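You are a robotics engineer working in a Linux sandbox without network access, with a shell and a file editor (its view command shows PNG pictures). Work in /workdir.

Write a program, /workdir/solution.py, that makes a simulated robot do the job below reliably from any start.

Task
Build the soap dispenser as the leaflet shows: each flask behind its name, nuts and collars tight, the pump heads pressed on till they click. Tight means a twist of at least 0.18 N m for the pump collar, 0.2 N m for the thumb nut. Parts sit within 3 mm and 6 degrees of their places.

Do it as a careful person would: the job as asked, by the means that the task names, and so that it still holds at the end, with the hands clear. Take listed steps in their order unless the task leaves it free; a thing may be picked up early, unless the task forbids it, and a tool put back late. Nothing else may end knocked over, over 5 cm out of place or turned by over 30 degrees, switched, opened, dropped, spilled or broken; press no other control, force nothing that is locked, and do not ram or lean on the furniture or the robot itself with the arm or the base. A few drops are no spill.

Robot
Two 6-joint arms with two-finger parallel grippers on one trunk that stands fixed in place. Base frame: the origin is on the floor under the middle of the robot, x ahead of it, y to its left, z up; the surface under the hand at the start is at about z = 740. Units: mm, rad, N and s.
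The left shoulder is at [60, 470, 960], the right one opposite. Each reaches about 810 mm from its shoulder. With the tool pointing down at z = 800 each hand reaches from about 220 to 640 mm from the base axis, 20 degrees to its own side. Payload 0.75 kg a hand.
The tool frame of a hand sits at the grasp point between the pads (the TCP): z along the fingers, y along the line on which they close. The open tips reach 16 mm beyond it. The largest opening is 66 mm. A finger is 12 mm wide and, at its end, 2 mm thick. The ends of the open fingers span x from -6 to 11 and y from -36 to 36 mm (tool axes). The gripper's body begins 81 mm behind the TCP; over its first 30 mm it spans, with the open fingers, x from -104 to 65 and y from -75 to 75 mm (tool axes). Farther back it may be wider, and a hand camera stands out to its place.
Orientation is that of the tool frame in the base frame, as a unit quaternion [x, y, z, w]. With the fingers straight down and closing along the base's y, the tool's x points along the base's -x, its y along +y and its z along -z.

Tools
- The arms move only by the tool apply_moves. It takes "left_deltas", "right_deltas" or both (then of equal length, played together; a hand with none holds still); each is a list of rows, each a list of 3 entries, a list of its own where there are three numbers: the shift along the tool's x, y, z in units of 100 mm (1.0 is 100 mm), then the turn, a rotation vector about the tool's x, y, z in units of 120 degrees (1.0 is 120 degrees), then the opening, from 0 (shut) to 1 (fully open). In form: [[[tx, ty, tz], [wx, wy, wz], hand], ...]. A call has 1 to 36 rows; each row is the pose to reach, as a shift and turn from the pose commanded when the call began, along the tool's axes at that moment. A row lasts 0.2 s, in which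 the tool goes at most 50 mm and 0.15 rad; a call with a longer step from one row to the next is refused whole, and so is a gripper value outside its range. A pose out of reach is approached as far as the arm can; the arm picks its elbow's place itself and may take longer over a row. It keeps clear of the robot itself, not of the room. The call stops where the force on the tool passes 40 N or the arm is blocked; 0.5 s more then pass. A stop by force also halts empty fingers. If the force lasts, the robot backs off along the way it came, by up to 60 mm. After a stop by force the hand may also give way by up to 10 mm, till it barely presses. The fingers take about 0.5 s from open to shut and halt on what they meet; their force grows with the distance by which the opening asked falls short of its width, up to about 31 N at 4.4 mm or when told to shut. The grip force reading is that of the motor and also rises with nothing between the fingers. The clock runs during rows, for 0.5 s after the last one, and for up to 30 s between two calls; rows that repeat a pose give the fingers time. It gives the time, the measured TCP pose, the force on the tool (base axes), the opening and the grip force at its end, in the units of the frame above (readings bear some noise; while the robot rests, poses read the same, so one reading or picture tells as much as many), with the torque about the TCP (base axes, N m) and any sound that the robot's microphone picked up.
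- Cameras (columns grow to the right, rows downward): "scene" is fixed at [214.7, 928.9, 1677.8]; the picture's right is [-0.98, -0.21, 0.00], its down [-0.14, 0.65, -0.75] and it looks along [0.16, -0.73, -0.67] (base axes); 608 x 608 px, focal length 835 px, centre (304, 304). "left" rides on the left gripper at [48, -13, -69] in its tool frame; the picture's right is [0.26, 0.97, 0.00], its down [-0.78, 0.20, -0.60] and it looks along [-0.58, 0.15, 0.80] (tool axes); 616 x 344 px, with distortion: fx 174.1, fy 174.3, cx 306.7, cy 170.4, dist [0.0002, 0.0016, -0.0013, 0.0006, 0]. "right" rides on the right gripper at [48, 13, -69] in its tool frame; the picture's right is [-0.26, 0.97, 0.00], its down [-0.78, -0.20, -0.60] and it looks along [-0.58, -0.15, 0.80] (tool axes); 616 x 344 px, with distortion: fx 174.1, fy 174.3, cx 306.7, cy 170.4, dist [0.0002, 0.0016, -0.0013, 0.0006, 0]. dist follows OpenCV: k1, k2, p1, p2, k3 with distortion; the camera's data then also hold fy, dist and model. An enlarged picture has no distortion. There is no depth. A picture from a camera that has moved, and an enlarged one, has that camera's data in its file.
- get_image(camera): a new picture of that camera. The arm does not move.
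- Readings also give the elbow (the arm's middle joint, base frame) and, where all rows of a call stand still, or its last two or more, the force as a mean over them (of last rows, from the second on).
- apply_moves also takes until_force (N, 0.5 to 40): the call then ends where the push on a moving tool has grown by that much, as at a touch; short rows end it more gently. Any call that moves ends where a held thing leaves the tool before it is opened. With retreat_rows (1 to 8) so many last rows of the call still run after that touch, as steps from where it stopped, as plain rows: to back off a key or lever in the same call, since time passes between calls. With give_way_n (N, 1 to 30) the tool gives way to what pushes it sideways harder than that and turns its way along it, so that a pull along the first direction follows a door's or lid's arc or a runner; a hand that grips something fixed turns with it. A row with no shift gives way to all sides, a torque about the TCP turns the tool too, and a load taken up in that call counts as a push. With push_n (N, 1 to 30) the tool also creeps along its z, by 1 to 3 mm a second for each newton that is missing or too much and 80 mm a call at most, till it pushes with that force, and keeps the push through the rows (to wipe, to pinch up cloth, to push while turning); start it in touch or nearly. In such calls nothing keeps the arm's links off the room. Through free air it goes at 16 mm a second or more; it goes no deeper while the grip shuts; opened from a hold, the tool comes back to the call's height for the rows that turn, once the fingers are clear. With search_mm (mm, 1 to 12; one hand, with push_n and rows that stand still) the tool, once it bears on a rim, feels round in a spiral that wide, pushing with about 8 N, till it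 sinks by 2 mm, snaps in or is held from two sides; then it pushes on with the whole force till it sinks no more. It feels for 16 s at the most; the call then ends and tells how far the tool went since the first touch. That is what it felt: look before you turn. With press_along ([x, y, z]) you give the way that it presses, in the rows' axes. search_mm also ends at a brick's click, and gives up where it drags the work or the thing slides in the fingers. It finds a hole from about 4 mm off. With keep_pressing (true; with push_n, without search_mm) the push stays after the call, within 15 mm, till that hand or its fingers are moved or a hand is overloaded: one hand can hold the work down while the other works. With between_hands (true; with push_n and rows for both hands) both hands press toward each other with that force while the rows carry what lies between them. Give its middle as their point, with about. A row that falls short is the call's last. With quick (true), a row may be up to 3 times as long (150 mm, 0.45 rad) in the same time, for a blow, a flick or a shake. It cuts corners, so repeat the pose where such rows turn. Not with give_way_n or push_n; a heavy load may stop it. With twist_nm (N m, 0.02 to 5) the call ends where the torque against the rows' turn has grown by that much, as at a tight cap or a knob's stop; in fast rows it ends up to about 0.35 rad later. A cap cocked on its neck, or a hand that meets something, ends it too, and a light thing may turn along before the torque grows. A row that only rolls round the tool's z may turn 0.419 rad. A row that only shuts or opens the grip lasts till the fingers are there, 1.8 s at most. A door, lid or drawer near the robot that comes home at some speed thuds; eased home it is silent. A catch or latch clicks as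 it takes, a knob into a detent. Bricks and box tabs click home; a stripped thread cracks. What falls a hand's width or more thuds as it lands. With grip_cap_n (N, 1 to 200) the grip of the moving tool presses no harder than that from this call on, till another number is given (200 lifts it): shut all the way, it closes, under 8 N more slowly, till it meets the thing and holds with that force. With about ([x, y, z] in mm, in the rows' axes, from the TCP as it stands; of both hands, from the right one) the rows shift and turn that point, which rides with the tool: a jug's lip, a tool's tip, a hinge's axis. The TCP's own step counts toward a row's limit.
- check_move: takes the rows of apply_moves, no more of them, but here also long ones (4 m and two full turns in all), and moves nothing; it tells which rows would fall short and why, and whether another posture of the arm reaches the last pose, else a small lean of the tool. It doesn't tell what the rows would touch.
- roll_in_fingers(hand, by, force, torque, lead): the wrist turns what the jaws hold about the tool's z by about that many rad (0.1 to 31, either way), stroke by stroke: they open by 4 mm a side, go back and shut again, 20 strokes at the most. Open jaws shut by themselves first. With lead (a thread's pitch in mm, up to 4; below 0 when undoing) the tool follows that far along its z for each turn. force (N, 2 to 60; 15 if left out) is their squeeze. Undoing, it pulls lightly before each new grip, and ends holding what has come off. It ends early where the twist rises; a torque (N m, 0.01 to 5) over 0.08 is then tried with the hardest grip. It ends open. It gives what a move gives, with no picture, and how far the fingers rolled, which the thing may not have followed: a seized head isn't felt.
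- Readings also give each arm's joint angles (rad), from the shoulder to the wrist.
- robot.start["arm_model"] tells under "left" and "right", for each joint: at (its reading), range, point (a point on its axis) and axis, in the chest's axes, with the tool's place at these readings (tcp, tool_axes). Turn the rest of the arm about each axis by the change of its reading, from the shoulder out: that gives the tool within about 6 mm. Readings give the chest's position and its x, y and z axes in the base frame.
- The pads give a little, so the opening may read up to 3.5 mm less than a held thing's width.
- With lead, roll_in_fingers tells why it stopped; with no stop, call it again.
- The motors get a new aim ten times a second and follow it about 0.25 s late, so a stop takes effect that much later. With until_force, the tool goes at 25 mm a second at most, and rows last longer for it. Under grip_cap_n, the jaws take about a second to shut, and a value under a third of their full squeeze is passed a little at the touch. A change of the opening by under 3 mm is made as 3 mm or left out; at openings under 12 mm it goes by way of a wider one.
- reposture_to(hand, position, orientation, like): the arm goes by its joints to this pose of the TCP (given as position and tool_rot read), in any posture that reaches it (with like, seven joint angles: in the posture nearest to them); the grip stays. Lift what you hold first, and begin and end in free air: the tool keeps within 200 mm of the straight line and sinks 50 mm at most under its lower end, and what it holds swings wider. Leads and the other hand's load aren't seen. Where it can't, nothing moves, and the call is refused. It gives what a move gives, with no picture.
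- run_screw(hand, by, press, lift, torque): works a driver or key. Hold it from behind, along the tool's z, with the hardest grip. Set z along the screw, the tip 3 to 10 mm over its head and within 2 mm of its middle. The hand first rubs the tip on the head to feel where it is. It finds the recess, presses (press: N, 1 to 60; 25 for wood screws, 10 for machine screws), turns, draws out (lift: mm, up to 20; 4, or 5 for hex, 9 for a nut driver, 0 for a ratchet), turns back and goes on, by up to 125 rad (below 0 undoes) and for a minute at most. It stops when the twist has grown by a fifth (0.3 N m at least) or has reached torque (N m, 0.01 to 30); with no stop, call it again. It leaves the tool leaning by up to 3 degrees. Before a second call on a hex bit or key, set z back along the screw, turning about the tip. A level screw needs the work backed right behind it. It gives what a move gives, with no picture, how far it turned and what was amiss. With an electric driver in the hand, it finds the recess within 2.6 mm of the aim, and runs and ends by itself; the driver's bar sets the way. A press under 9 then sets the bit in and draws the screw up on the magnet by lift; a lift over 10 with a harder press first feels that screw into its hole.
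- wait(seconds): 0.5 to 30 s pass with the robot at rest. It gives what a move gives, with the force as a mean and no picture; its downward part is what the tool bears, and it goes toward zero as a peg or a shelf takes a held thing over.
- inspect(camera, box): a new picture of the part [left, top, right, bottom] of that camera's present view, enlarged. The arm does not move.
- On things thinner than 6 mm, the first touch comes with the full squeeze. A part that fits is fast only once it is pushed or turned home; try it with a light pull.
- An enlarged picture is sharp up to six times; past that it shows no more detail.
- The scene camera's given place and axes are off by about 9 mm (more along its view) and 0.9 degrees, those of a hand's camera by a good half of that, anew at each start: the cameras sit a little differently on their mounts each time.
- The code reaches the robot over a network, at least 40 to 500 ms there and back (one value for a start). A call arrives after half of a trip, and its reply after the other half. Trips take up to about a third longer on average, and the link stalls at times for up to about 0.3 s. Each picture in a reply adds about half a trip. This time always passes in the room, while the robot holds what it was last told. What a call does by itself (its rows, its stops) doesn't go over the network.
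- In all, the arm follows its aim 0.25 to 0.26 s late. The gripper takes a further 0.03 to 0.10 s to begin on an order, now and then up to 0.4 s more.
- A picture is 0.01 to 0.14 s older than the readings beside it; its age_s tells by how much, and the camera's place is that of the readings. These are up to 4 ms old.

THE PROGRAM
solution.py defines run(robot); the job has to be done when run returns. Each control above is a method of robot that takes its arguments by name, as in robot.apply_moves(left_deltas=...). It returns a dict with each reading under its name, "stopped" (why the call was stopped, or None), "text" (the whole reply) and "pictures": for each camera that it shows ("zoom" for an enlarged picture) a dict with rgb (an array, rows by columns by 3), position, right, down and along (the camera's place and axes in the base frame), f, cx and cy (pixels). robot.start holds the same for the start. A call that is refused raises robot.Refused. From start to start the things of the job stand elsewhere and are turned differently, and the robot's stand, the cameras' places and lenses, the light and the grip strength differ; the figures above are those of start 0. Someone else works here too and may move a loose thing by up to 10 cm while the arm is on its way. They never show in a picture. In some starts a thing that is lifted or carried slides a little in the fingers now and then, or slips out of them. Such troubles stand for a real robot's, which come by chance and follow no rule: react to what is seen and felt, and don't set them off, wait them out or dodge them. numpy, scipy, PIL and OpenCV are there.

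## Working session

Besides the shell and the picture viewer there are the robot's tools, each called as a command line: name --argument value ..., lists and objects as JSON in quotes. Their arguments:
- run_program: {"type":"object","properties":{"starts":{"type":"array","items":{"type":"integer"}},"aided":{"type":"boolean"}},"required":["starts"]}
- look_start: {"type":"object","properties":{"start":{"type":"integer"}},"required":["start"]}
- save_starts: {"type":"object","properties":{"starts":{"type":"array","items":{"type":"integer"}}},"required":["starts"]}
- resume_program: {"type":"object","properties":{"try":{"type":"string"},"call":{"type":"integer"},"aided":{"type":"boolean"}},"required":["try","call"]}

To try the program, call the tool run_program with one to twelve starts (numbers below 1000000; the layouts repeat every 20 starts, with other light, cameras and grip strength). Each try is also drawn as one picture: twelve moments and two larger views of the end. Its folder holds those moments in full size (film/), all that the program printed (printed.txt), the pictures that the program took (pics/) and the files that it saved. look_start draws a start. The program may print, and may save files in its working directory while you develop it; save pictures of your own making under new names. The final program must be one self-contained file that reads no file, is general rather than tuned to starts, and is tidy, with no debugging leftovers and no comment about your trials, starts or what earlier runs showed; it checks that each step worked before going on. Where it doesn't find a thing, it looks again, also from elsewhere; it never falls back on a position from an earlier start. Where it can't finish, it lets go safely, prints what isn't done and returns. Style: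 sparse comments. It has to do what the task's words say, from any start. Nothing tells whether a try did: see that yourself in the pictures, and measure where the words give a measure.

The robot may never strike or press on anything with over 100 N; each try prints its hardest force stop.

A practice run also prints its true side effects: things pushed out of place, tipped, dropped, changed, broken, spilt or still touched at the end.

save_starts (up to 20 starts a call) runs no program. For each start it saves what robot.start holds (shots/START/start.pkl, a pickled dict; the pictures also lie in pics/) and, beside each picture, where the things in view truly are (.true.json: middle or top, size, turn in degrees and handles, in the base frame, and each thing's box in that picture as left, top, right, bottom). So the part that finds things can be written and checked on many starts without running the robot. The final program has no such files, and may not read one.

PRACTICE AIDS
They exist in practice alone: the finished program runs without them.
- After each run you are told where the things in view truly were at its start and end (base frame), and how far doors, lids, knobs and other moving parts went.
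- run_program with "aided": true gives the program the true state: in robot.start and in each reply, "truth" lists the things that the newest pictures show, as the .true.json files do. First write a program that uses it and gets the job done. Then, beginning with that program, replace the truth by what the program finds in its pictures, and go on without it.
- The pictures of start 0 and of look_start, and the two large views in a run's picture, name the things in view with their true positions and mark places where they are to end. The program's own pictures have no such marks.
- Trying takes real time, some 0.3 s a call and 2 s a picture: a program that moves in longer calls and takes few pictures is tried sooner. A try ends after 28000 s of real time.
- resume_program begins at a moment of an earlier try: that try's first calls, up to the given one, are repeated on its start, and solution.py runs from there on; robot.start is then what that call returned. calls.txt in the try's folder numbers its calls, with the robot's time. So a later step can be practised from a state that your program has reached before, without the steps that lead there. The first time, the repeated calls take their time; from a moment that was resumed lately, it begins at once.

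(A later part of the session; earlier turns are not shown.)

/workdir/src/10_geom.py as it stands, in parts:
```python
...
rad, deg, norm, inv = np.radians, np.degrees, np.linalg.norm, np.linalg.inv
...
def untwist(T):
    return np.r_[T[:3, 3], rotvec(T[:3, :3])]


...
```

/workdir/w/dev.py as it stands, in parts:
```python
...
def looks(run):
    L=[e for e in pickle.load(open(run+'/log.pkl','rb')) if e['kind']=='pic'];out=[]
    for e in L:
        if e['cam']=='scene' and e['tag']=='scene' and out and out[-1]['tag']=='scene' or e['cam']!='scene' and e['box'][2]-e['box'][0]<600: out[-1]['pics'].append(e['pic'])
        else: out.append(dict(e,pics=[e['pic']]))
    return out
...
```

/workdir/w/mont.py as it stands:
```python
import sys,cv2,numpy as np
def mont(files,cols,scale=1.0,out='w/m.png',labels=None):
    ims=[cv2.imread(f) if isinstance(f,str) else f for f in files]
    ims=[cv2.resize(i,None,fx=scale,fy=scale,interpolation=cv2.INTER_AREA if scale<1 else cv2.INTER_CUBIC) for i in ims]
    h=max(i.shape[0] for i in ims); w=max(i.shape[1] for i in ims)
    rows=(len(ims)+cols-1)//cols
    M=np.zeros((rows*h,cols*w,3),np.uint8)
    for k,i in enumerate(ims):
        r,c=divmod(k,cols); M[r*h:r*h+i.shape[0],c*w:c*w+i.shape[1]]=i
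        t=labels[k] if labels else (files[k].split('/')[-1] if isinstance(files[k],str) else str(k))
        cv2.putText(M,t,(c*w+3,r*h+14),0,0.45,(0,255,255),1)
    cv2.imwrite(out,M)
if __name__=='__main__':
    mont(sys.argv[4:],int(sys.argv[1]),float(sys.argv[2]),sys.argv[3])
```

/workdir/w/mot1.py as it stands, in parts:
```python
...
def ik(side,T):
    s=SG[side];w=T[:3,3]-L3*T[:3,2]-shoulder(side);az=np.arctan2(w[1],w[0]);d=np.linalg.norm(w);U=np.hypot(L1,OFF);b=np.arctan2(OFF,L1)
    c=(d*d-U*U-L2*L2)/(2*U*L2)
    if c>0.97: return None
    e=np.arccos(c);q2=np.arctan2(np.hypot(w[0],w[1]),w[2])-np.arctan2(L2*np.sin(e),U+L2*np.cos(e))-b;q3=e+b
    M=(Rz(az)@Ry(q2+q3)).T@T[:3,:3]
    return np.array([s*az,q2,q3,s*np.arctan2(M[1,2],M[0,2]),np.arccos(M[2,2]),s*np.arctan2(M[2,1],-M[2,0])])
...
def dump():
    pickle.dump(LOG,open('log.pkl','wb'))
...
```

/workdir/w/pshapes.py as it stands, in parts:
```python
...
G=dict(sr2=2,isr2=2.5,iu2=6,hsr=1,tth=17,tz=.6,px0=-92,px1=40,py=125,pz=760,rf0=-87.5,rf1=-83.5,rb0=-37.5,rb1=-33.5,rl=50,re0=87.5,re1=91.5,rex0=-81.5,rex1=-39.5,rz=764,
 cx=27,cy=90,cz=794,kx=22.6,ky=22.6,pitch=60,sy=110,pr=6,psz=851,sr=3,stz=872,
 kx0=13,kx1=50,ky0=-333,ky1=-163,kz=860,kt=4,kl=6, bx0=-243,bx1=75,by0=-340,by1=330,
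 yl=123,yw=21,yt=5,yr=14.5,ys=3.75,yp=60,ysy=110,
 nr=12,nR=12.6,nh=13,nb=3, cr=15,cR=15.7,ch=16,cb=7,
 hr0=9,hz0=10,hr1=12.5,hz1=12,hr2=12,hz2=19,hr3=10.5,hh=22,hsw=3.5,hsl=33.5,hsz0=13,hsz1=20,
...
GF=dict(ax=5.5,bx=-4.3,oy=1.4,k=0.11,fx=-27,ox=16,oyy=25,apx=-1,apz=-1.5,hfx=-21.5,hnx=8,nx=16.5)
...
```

View /workdir/w/m.png

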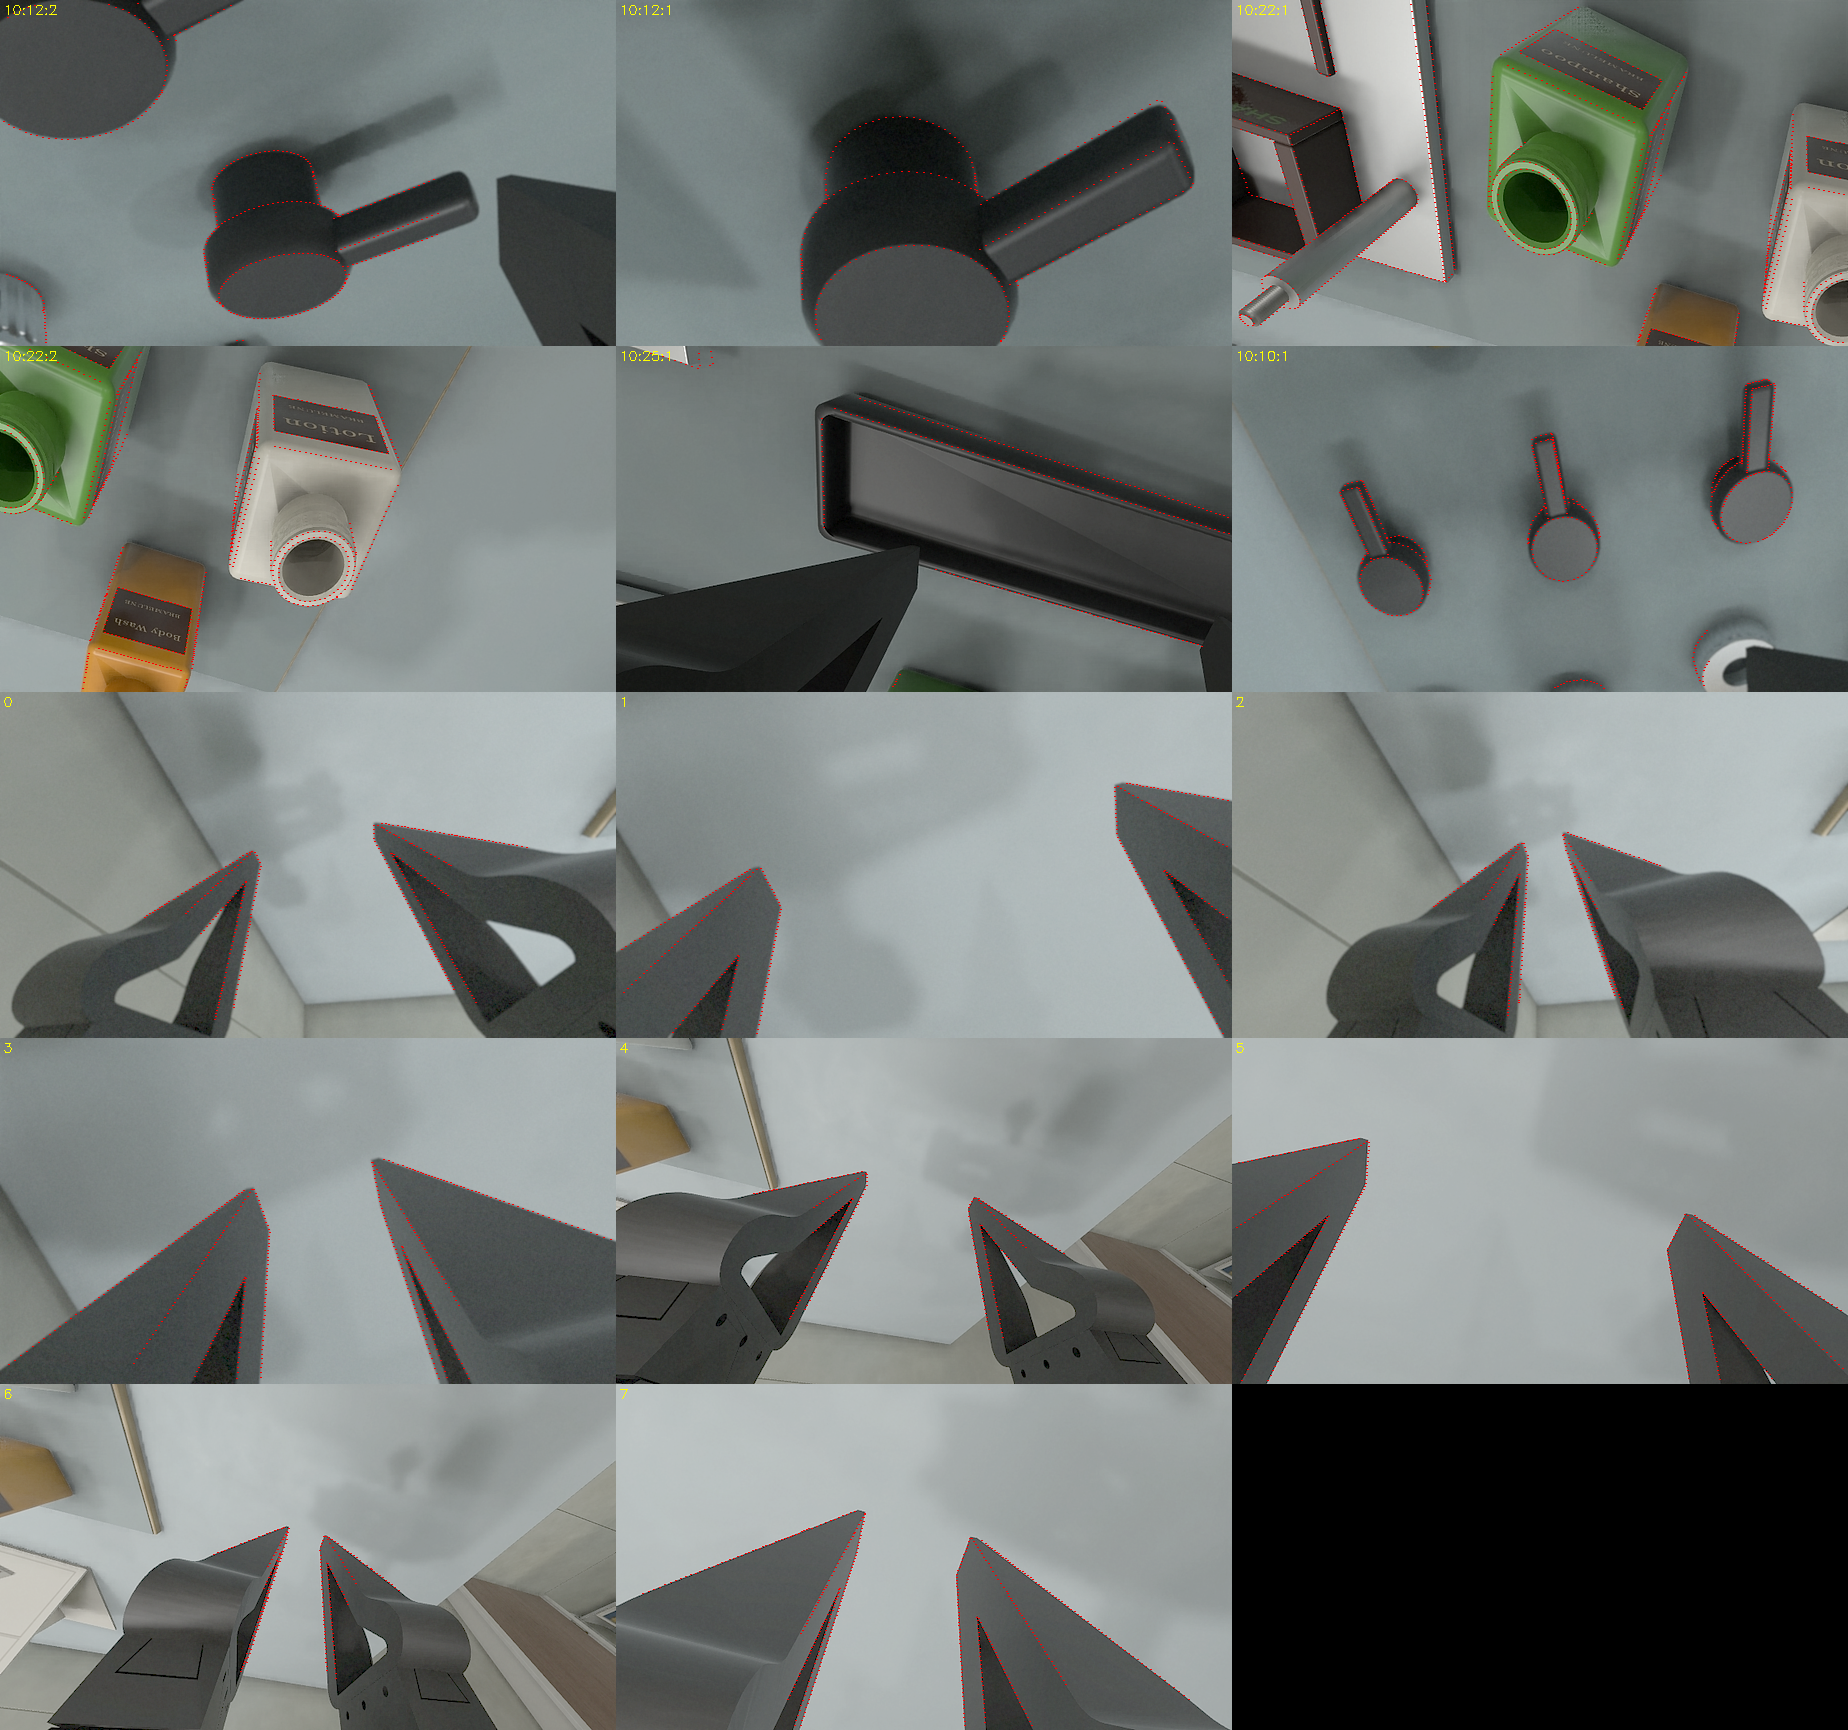

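```bash
cd /workdir
cat > w/kin0.py <<'E'
exec(open('w/dev.py').read())
from scipy.optimize import least_squares
S=pickle.load(open('w/ba.pkl','rb'));MO=pickle.load(open('w/mount.pkl','rb'))
if not os.path.exists('w/kin0.pkl'):
    D={}
    for st in S:
        K=[k for k in looks(f'runs/005_start{st}') if k['tag'] not in('grip','fing')]
        D[st]=[dict(side=k['side'],q=k['q'],qc=k['qc'],T=k['T'],true=S[st]['B']@inv(S[st]['T'][i])@MO[st,k['side']]) for i,k in enumerate(K) if k['cam']!='scene']
    pickle.dump(D,open('w/kin0.pkl','wb'))
D=pickle.load(open('w/kin0.pkl','rb'))
src=open('w/mot1.py').read();ns={};exec(src,ns);fk,ik=ns['fk'],ns['ik']
for st in D:
    print('start',st)
    for d in D[st]:
        qt=ik(d['side'],d['true']);e=untwist(inv(d['T'])@d['true'])
        if st!=5: print(d['side'][0],d['q'],'tcp',(d['true']-d['T'])[:3,3].round(1),deg(e[3:]).round(1),'dq',None if qt is None else deg(qt-d['q']).round(1),'lag',deg(d['q']-d['qc']).round(1))
E
python3 w/kin0.py
```

```text
start 2
r [ 0.756  0.635  1.091  0.009  0.824 -0.031] tcp [ 2.  -5.8 -6.9] [0.3 2.5 0.1] dq [-0.5  1.3 -1.9  0.   3.  -0.3] lag [ 0.3  0.4 -0.  -1.   0.7  0.9]
r [ 0.887  0.764  1.061 -0.6    0.712  0.873] tcp [ 5.7 -7.2 -5.7] [2.2 1.5 0.1] dq [-0.4  1.5 -2.2  0.2  2.9 -0.8] lag [-0.   0.6 -0.8  0.1  0.9 -0.7]
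r [ 0.665  0.74   1.134  0.38   0.668 -0.609] tcp [ 0.1 -3.3 -7.3] [-1.3  2.1  0.1] dq [-0.5  1.4 -1.9 -0.   3.2 -0.1] lag [ 0.2  1.5 -0.6 -1.4  0.3  1. ]
r [ 0.819  0.62   1.183 -0.311  1.023  0.759] tcp [ 2.  -7.1 -4.1] [2.1 1.6 0.1] dq [-0.4  1.1 -1.6 -0.3  3.  -0.2] lag [-0.2  1.7 -0.9 -0.4  0.3 -0.3]
r [ 0.773  0.745  0.831  0.185  1.185 -0.482] tcp [ 2.  -7.2 -5. ] [-0.9  2.3  0.2] dq [-0.6  1.4 -2.2 -0.2  3.3 -0.1] lag [ 0.4  0.3 -0.1 -1.   0.3  0.8]
r [ 0.887  0.749  0.801 -0.007  1.616  0.363] tcp [ 1.2 -8.1  0.1] [1.2 2.4 0.4] dq [-0.5  1.2 -2.2 -0.3  3.5 -0.2] lag [-0.2  1.8 -0.6 -0.4  0.1 -0.2]
r [ 0.679  0.508  1.215  0.11   1.306 -0.737] tcp [ 1.6 -7.5 -1.9] [-1.5  2.   0.3] dq [-0.8  1.2 -1.8 -0.1  3.1 -0.3] lag [ 0.3  1.5 -0.7 -0.5  0.2  0.6]
r [ 0.581  0.412  1.395 -0.213  1.068  0.648] tcp [-0.  -5.  -3.6] [1.8 1.9 0.1] dq [-0.3  1.2 -1.7 -0.3  3.  -0.1] lag [ 0.2  1.2 -0.6  0.1  0.5 -0.4]
r [ 0.616  0.414  1.676 -0.735  0.602  1.14 ] tcp [ 4.4 -7.2 -4.5] [ 2.4  0.9 -0. ] dq [-0.4  1.2 -1.7  0.1  2.6 -0.5] lag [-0.2  1.1 -0.5 -0.1  0.6 -0.1]
r [ 0.702  0.257  1.817 -0.15   0.946  0.785] tcp [-0.6 -4.8 -2.3] [2.4 1.3 0.2] dq [-0.   0.9 -1.1 -0.9  2.7  0.8] lag [-0.2  0.9  0.1 -0.7 -0.5  0.4]
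r [ 0.749  0.344  2.103 -0.895  0.368  1.375] tcp [ 6.5 -7.9 -2.4] [ 2.6  0.4 -0.1] dq [-0.5  1.  -1.3  0.3  2.5 -0.9] lag [-0.5 -0.3 -0.7  0.3  0.5 -0.6]
r [ 0.476  0.363  2.086  0.885  0.45  -1.511] tcp [-1.2  1.6 -2.2] [-2.8  0.1  0.1] dq [-0.7  1.1 -1.5 -0.4  3.3 -0.2] lag [ 0.2 -0.2  0.3 -0.6 -0.1  0.6]
r [ 0.969  0.346  2.192 -1.079  0.353  1.607] tcp [ 9.9 -7.4 -1.2] [ 2.6 -0.3 -0. ] dq [-0.8  0.8 -0.9 -0.3  2.3 -0.4] lag [-0.5  0.9 -0.8 -0.5  0.6 -0. ]
r [ 1.052  0.571  1.482 -0.185  0.883  0.635] tcp [ 3.3 -8.3 -1.8] [1.7 1.8 0.1] dq [-0.6  0.5 -0.9 -0.2  2.7 -0.4] lag [-0.3  0.   0.4 -0.7  0.4  0.3]
l [ 0.661  0.504  1.297  0.112  0.75  -0.18 ] tcp [-3.6 -3.  -1.8] [-1.7 -0.6  0.4] dq [ 1.2 -0.5  1.5 -3.3 -1.9  3. ] lag [-0.3 -0.2 -0.1  0.5  1.1 -0.3]
l [ 0.813  0.609  1.316 -0.614  0.571  0.883] tcp [-5.8 -8.2 -1.1] [ 0.2 -1.6  0.8] dq [ 1.3  0.1  1.1 -4.5 -1.2  4.3] lag [-0.3 -0.3 -0.9  1.6  0.5 -1.4]
l [ 0.578  0.614  1.319  0.515  0.639 -0.791] tcp [-4.7 -2.1 -4.2] [-1.4  0.5  0.5] dq [ 1.1 -0.4  1.5 -2.3 -2.1  1.9] lag [ 0.2 -0.2 -0.  -0.3  0.5  0.9]
l [ 0.726  0.49   1.391 -0.279  0.916  0.684] tcp [-2.5 -4.3  0.2] [-0.9 -2.1  0.3] dq [ 1.4 -0.3  1.2 -3.5 -1.4  3.4] lag [-0.3  1.  -0.5  0.4  0.2 -0.4]
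l [ 0.688  0.569  1.133  0.25   1.073 -0.611] tcp [-1.9 -0.5 -3.1] [-2.2  0.7 -0.2] dq [ 1.  -0.5  1.4 -2.7 -1.7  2.4] lag [ 0.3 -0.5  0.7  0.1 -0.2  0.3]
l [0.796 0.539 1.15  0.005 1.473 0.271] tcp [-0.8 -0.6 -1.1] [-2.6 -1.4 -1.3] dq [ 1.3 -0.6  1.1 -2.9 -1.2  2.9] lag [-0.4  1.1 -0.2  0.3  0.3 -0.5]
l [ 0.562  0.412  1.363  0.141  1.265 -0.864] tcp [ 0.4  1.6 -2.1] [-2.2  1.4 -0.7] dq [ 0.9 -0.6  1.1 -2.6 -1.3  2.4] lag [ 0.1  1.  -0.4  0.3  0.1  0.3]
l [ 0.44   0.302  1.539 -0.105  1.079  0.471] tcp [-1.1 -2.1  0.1] [-1.9 -1.9 -0.2] dq [ 1.4 -0.5  1.2 -3.4 -1.3  3.4] lag [ 0.2  0.9 -0.4  1.1  0.3 -0.7]
l [ 0.696  0.229  1.934 -0.681  0.614  1.192] tcp [-3.3 -7.8  0.8] [ 0.3 -1.8  0.7] dq [ 1.7 -0.1  0.7 -4.  -0.6  4.2] lag [-0.2  0.4  0.   1.   0.1 -0.8]
l [ 0.529  0.23   1.815  0.01   1.094 -0.176] tcp [-0.9  1.1 -0.2] [-2.6 -0.4 -0.4] dq [ 1.2 -0.6  1.1 -2.8 -1.1  2.8] lag [ 0.1 -0.6  0.5  0.6 -0.1 -0.2]
l [0.55  0.314 1.951 0.012 0.866 0.539] tcp [-1.6 -0.8  0. ] [-1.3 -1.4  0.4] dq [ 1.2 -0.4  0.8 -2.6 -0.9  2.6] lag [-0.1 -0.4 -0.6  0.7  0.4 -0.7]
start 5
start 10
r [ 0.813  0.682  0.998 -0.016  0.864  0.031] tcp [-1.  -2.1 -2.4] [ 0.3  0.5 -2.5] dq [ 0.1 -0.3  0.9 -0.5 -0.2 -2.1] lag [-0.2 -0.1  0.4  0.4  0.5 -0.5]
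r [ 0.944  0.831  0.932 -0.592  0.792  0.887] tcp [-0.8 -1.3 -2. ] [ 0.7 -0.1 -2.6] dq [ 0.3  0.1  0.4 -1.2  0.2 -1.3] lag [-0.2  0.1 -0.1  0.5  0.5 -0.8]
r [ 0.73   0.784  1.058  0.33   0.679 -0.506] tcp [-1.9 -1.6 -3.3] [-0.2  0.4 -2.6] dq [-0.1 -0.2  0.7  0.2 -0.2 -2.9] lag [ 0.1  1.7 -0.6  0.   0.3  0.2]
r [ 0.876  0.677  1.079 -0.309  1.082  0.801] tcp [-1.8 -1.5 -1.1] [ 0.8 -0.1 -2.5] dq [ 0.3 -0.1  0.5 -0.9  0.2 -1.7] lag [-0.3  1.4 -0.6  0.4  0.1 -0.6]
r [ 0.833  0.827  0.674  0.166  1.25  -0.407] tcp [-0.4 -3.3 -1.9] [ 0.1  0.5 -2.3] dq [-0.1 -0.7  1.4 -0.3 -0.5 -2.3] lag [ 0.4  0.8 -1.4 -0.4  1.2  0.7]
r [0.935 0.827 0.63  0.    1.7   0.408] tcp [-1.6 -3.1  1.5] [ 0.6  0.1 -1.9] dq [ 0.2 -0.7  1.2 -0.5  0.  -1.9] lag [-0.4  0.9 -0.5  0.   0.5 -0.6]
r [ 0.742  0.555  1.136  0.106  1.337 -0.672] tcp [-0.2 -3.8 -0.7] [-0.   0.5 -2.3] dq [-0.2 -0.2  0.5 -0.2  0.2 -2.5] lag [ 0.4  1.6 -1.  -0.2  0.7  0.5]
r [ 0.649  0.456  1.326 -0.218  1.105  0.71 ] tcp [-1.8 -1.1 -0.8] [ 0.7  0.  -2.4] dq [ 0.3 -0.   0.2 -0.8  0.4 -1.8] lag [ 0.2  1.3 -0.7  0.9  0.3 -0.7]
r [ 0.688  0.45   1.611 -0.728  0.661  1.187] tcp [-0.5 -0.5 -2. ] [ 0.8 -0.1 -2.7] dq [ 0.3  0.3  0.  -1.1  0.6 -1.4] lag [-0.3  0.8 -0.3  0.7  0.4 -0.3]
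r [ 0.768  0.295  1.747 -0.143  0.983  0.846] tcp [-2.2 -0.6 -0.8] [ 1.1 -0.  -2.5] dq [ 0.5  0.1 -0.  -1.   0.6 -1.3] lag [-0.3  0.8 -0.6  0.2 -0.  -0. ]
r [ 0.827  0.38   2.04  -0.857  0.417  1.401] tcp [-0.2 -0.6 -1.1] [ 0.7 -0.1 -2.7] dq [ 0.3  0.3 -0.1 -1.1  0.7 -1.2] lag [-0.3 -0.1 -0.7  0.4  0.2 -0.5]
r [ 0.564  0.38   2.049  0.867  0.417 -1.412] tcp [-1.9 -0.6 -1.7] [-0.9 -0.1 -2.6] dq [-0.4  0.3  0.1  1.2  0.8 -4.1] lag [ 0.5 -0.2 -0.1  0.2 -0.1  0.2]
r [ 1.044  0.377  2.128 -0.991  0.396  1.578] tcp [ 0.  -0.7 -0.1] [ 0.5 -0.5 -2.5] dq [ 0.3  0.1  0.2 -1.9  0.5 -0.5] lag [-0.1  0.6 -0.5  0.2  0.2 -0.4]
r [ 1.108  0.627  1.375 -0.188  0.937  0.689] tcp [-1.2 -1.8  0.2] [ 0.7  0.  -2.5] dq [ 0.3 -0.2  0.2 -0.7  0.4 -1.7] lag [-0.1  0.2 -0.3 -0.4  0.6  0.5]
l [ 0.637  0.379  1.51   0.15   0.663 -0.23 ] tcp [-2.   2.2  2.6] [ 0.1 -2.3 -2. ] dq [-0.3 -1.6  2.9  1.7 -3.5  0.3] lag [ 0.2 -0.5  0.9  0.5  0.2  0.4]
l [ 0.798  0.494  1.522 -0.698  0.489  0.972] tcp [-5.4  0.1 -0.7] [ 1.3 -0.6 -2.1] dq [-0.  -1.1  2.3 -1.1 -2.5  3.5] lag [ 0.1 -0.2 -0.8  1.3  0.4 -1. ]
l [ 0.541  0.503  1.518  0.613  0.585 -0.925] tcp [1.  4.8 2.5] [-1.2 -2.3 -2.1] dq [-0.5 -1.3  2.9  4.1 -3.4 -2.4] lag [ 0.3 -0.3  0.4 -0.   0.4  0.8]
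l [ 0.705  0.372  1.583 -0.283  0.841  0.684] tcp [-5.  -1.1  0.1] [ 1.8 -0.9 -1.8] dq [ 0.  -1.4  2.5  0.9 -2.8  1.5] lag [-0.1  1.  -0.4  0.6  0.3 -0.4]
l [ 0.656  0.443  1.347  0.283  1.002 -0.674] tcp [-1.3  1.4  2.5] [-0.3 -2.6 -1.6] dq [-0.4 -1.8  3.2  2.2 -3.6 -0.4] lag [ 0.  -0.3  0.7  0.6  0.1 -0.1]
l [0.784 0.41  1.356 0.01  1.384 0.251] tcp [-5.3 -2.1  0.8] [ 2.  -1.5 -1. ] dq [-0.1 -1.8  2.8  1.6 -3.   0.7] lag [-0.3  1.  -0.4  0.6 -0.2 -0.9]
l [ 0.527  0.286  1.553  0.152  1.204 -0.913] tcp [-1.4  0.7  1. ] [-0.6 -2.7 -1.3] dq [-0.7 -1.6  2.6  2.2 -3.  -0.3] lag [ 0.   0.6  0.1  0.5 -0.1 -0. ]
l [ 0.387  0.185  1.71  -0.091  1.019  0.417] tcp [-3.5 -1.   0.2] [ 1.8 -1.2 -1.6] dq [-0.2 -1.6  2.4  1.4 -2.7  0.6] lag [-0.2  0.8 -0.2  1.4  0.1 -1.2]
l [ 0.674  0.127  2.079 -0.707  0.562  1.206] tcp [-7.  -1.2 -1.6] [ 1.6  0.1 -2.2] dq [ 0.2 -1.   1.8  0.2 -1.9  2.5] lag [-0.1  0.6 -0.4  1.6 -0.1 -1.6]
l [ 0.496  0.127  1.969  0.012  1.045 -0.208] tcp [-5.2 -1.8 -0.1] [ 0.7 -2.4 -1.8] dq [ 0.1 -1.9  2.6  1.3 -2.9  1.2] lag [ 0.2 -0.5  0.7  0.7 -0.2 -0.1]
l [0.524 0.223 2.1   0.014 0.805 0.511] tcp [-4.4 -1.1  1.7] [ 2.8 -0.7 -1.8] dq [-0.7 -1.6  2.3  3.1 -2.6 -1.1] lag [ 0.2 -0.5 -0.5  0.8  0.2 -0.5]
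```

```bash
cd /workdir && ls -la . src w runs
```

```text
.:
total 44
drwxr-xr-x  8 agent agent 4096 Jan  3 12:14 .
drwxr-xr-x 22 root  root  4096 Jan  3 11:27 ..
drwxr-xr-x  2 agent agent 4096 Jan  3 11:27 pics
drwxr-xr-x  8 agent agent 4096 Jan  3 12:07 runs
drwxr-xr-x 22 agent agent 4096 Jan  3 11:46 shots
-rw-r--r--  1 agent agent 5965 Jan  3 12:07 solution.py
drwxr-xr-x  2 agent agent 4096 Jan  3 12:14 src
drwxr-xr-x  3 agent agent 4096 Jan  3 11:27 start0
drwxr-xr-x  2 agent agent 4096 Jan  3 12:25 w

runs:
total 32
drwxr-xr-x 8 agent agent 4096 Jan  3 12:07 .
drwxr-xr-x 8 agent agent 4096 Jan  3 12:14 ..
drwxr-xr-x 4 agent agent 4096 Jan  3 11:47 002_start2
drwxr-xr-x 4 agent agent 4096 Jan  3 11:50 003_start2
drwxr-xr-x 4 agent agent 4096 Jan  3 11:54 004_start2
drwxr-xr-x 4 agent agent 4096 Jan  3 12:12 005_start10
drwxr-xr-x 4 agent agent 4096 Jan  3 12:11 005_start2
drwxr-xr-x 4 agent agent 4096 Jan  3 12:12 005_start5

src:
total 24
drwxr-xr-x 2 agent agent 4096 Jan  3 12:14 .
drwxr-xr-x 8 agent agent 4096 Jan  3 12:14 ..
-rw-r--r-- 1 agent agent 6599 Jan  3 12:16 10_geom.py
-rw-r--r-- 1 agent agent 7332 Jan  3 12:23 30_vision.py

w:
total 18872
drwxr-xr-x 2 agent agent    4096 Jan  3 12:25 .
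drwxr-xr-x 8 agent agent    4096 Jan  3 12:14 ..
-rw-r--r-- 1 agent agent    2267 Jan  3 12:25 G.json
-rw-r--r-- 1 agent agent     303 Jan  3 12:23 GF.json
-rw-r--r-- 1 agent agent   31112 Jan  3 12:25 ba.pkl
-rw-r--r-- 1 agent agent    7063 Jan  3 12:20 ba.py
-rw-r--r-- 1 agent agent    2750 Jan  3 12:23 baf.py
-rw-r--r-- 1 agent agent     254 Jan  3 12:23 baset.py
-rw-r--r-- 1 agent agent    2124 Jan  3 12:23 dev.py
-rw-r--r-- 1 agent agent   37804 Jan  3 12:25 kin0.pkl
-rw-r--r-- 1 agent agent     931 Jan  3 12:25 kin0.py
-rw-r--r-- 1 agent agent    7094 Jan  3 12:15 loc0.pkl
-rw-r--r-- 1 agent agent    1493 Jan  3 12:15 loc0.py
-rw-r--r-- 1 agent agent 3439727 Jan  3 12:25 m.png
-rw-r--r-- 1 agent agent 4948918 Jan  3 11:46 m1.png
-rw-r--r-- 1 agent agent 4381717 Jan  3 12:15 m10.png
-rw-r--r-- 1 agent agent 1913737 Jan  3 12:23 m2.png
-rw-r--r-- 1 agent agent 4480373 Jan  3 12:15 m5.png
-rw-r--r-- 1 agent agent     799 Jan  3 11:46 mont.py
-rw-r--r-- 1 agent agent    1981 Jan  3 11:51 mot0.py
-rw-r--r-- 1 agent agent    3333 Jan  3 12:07 mot1.py
-rw-r--r-- 1 agent agent    1129 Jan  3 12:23 mount.pkl
-rw-r--r-- 1 agent agent    4992 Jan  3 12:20 pshapes.py
```

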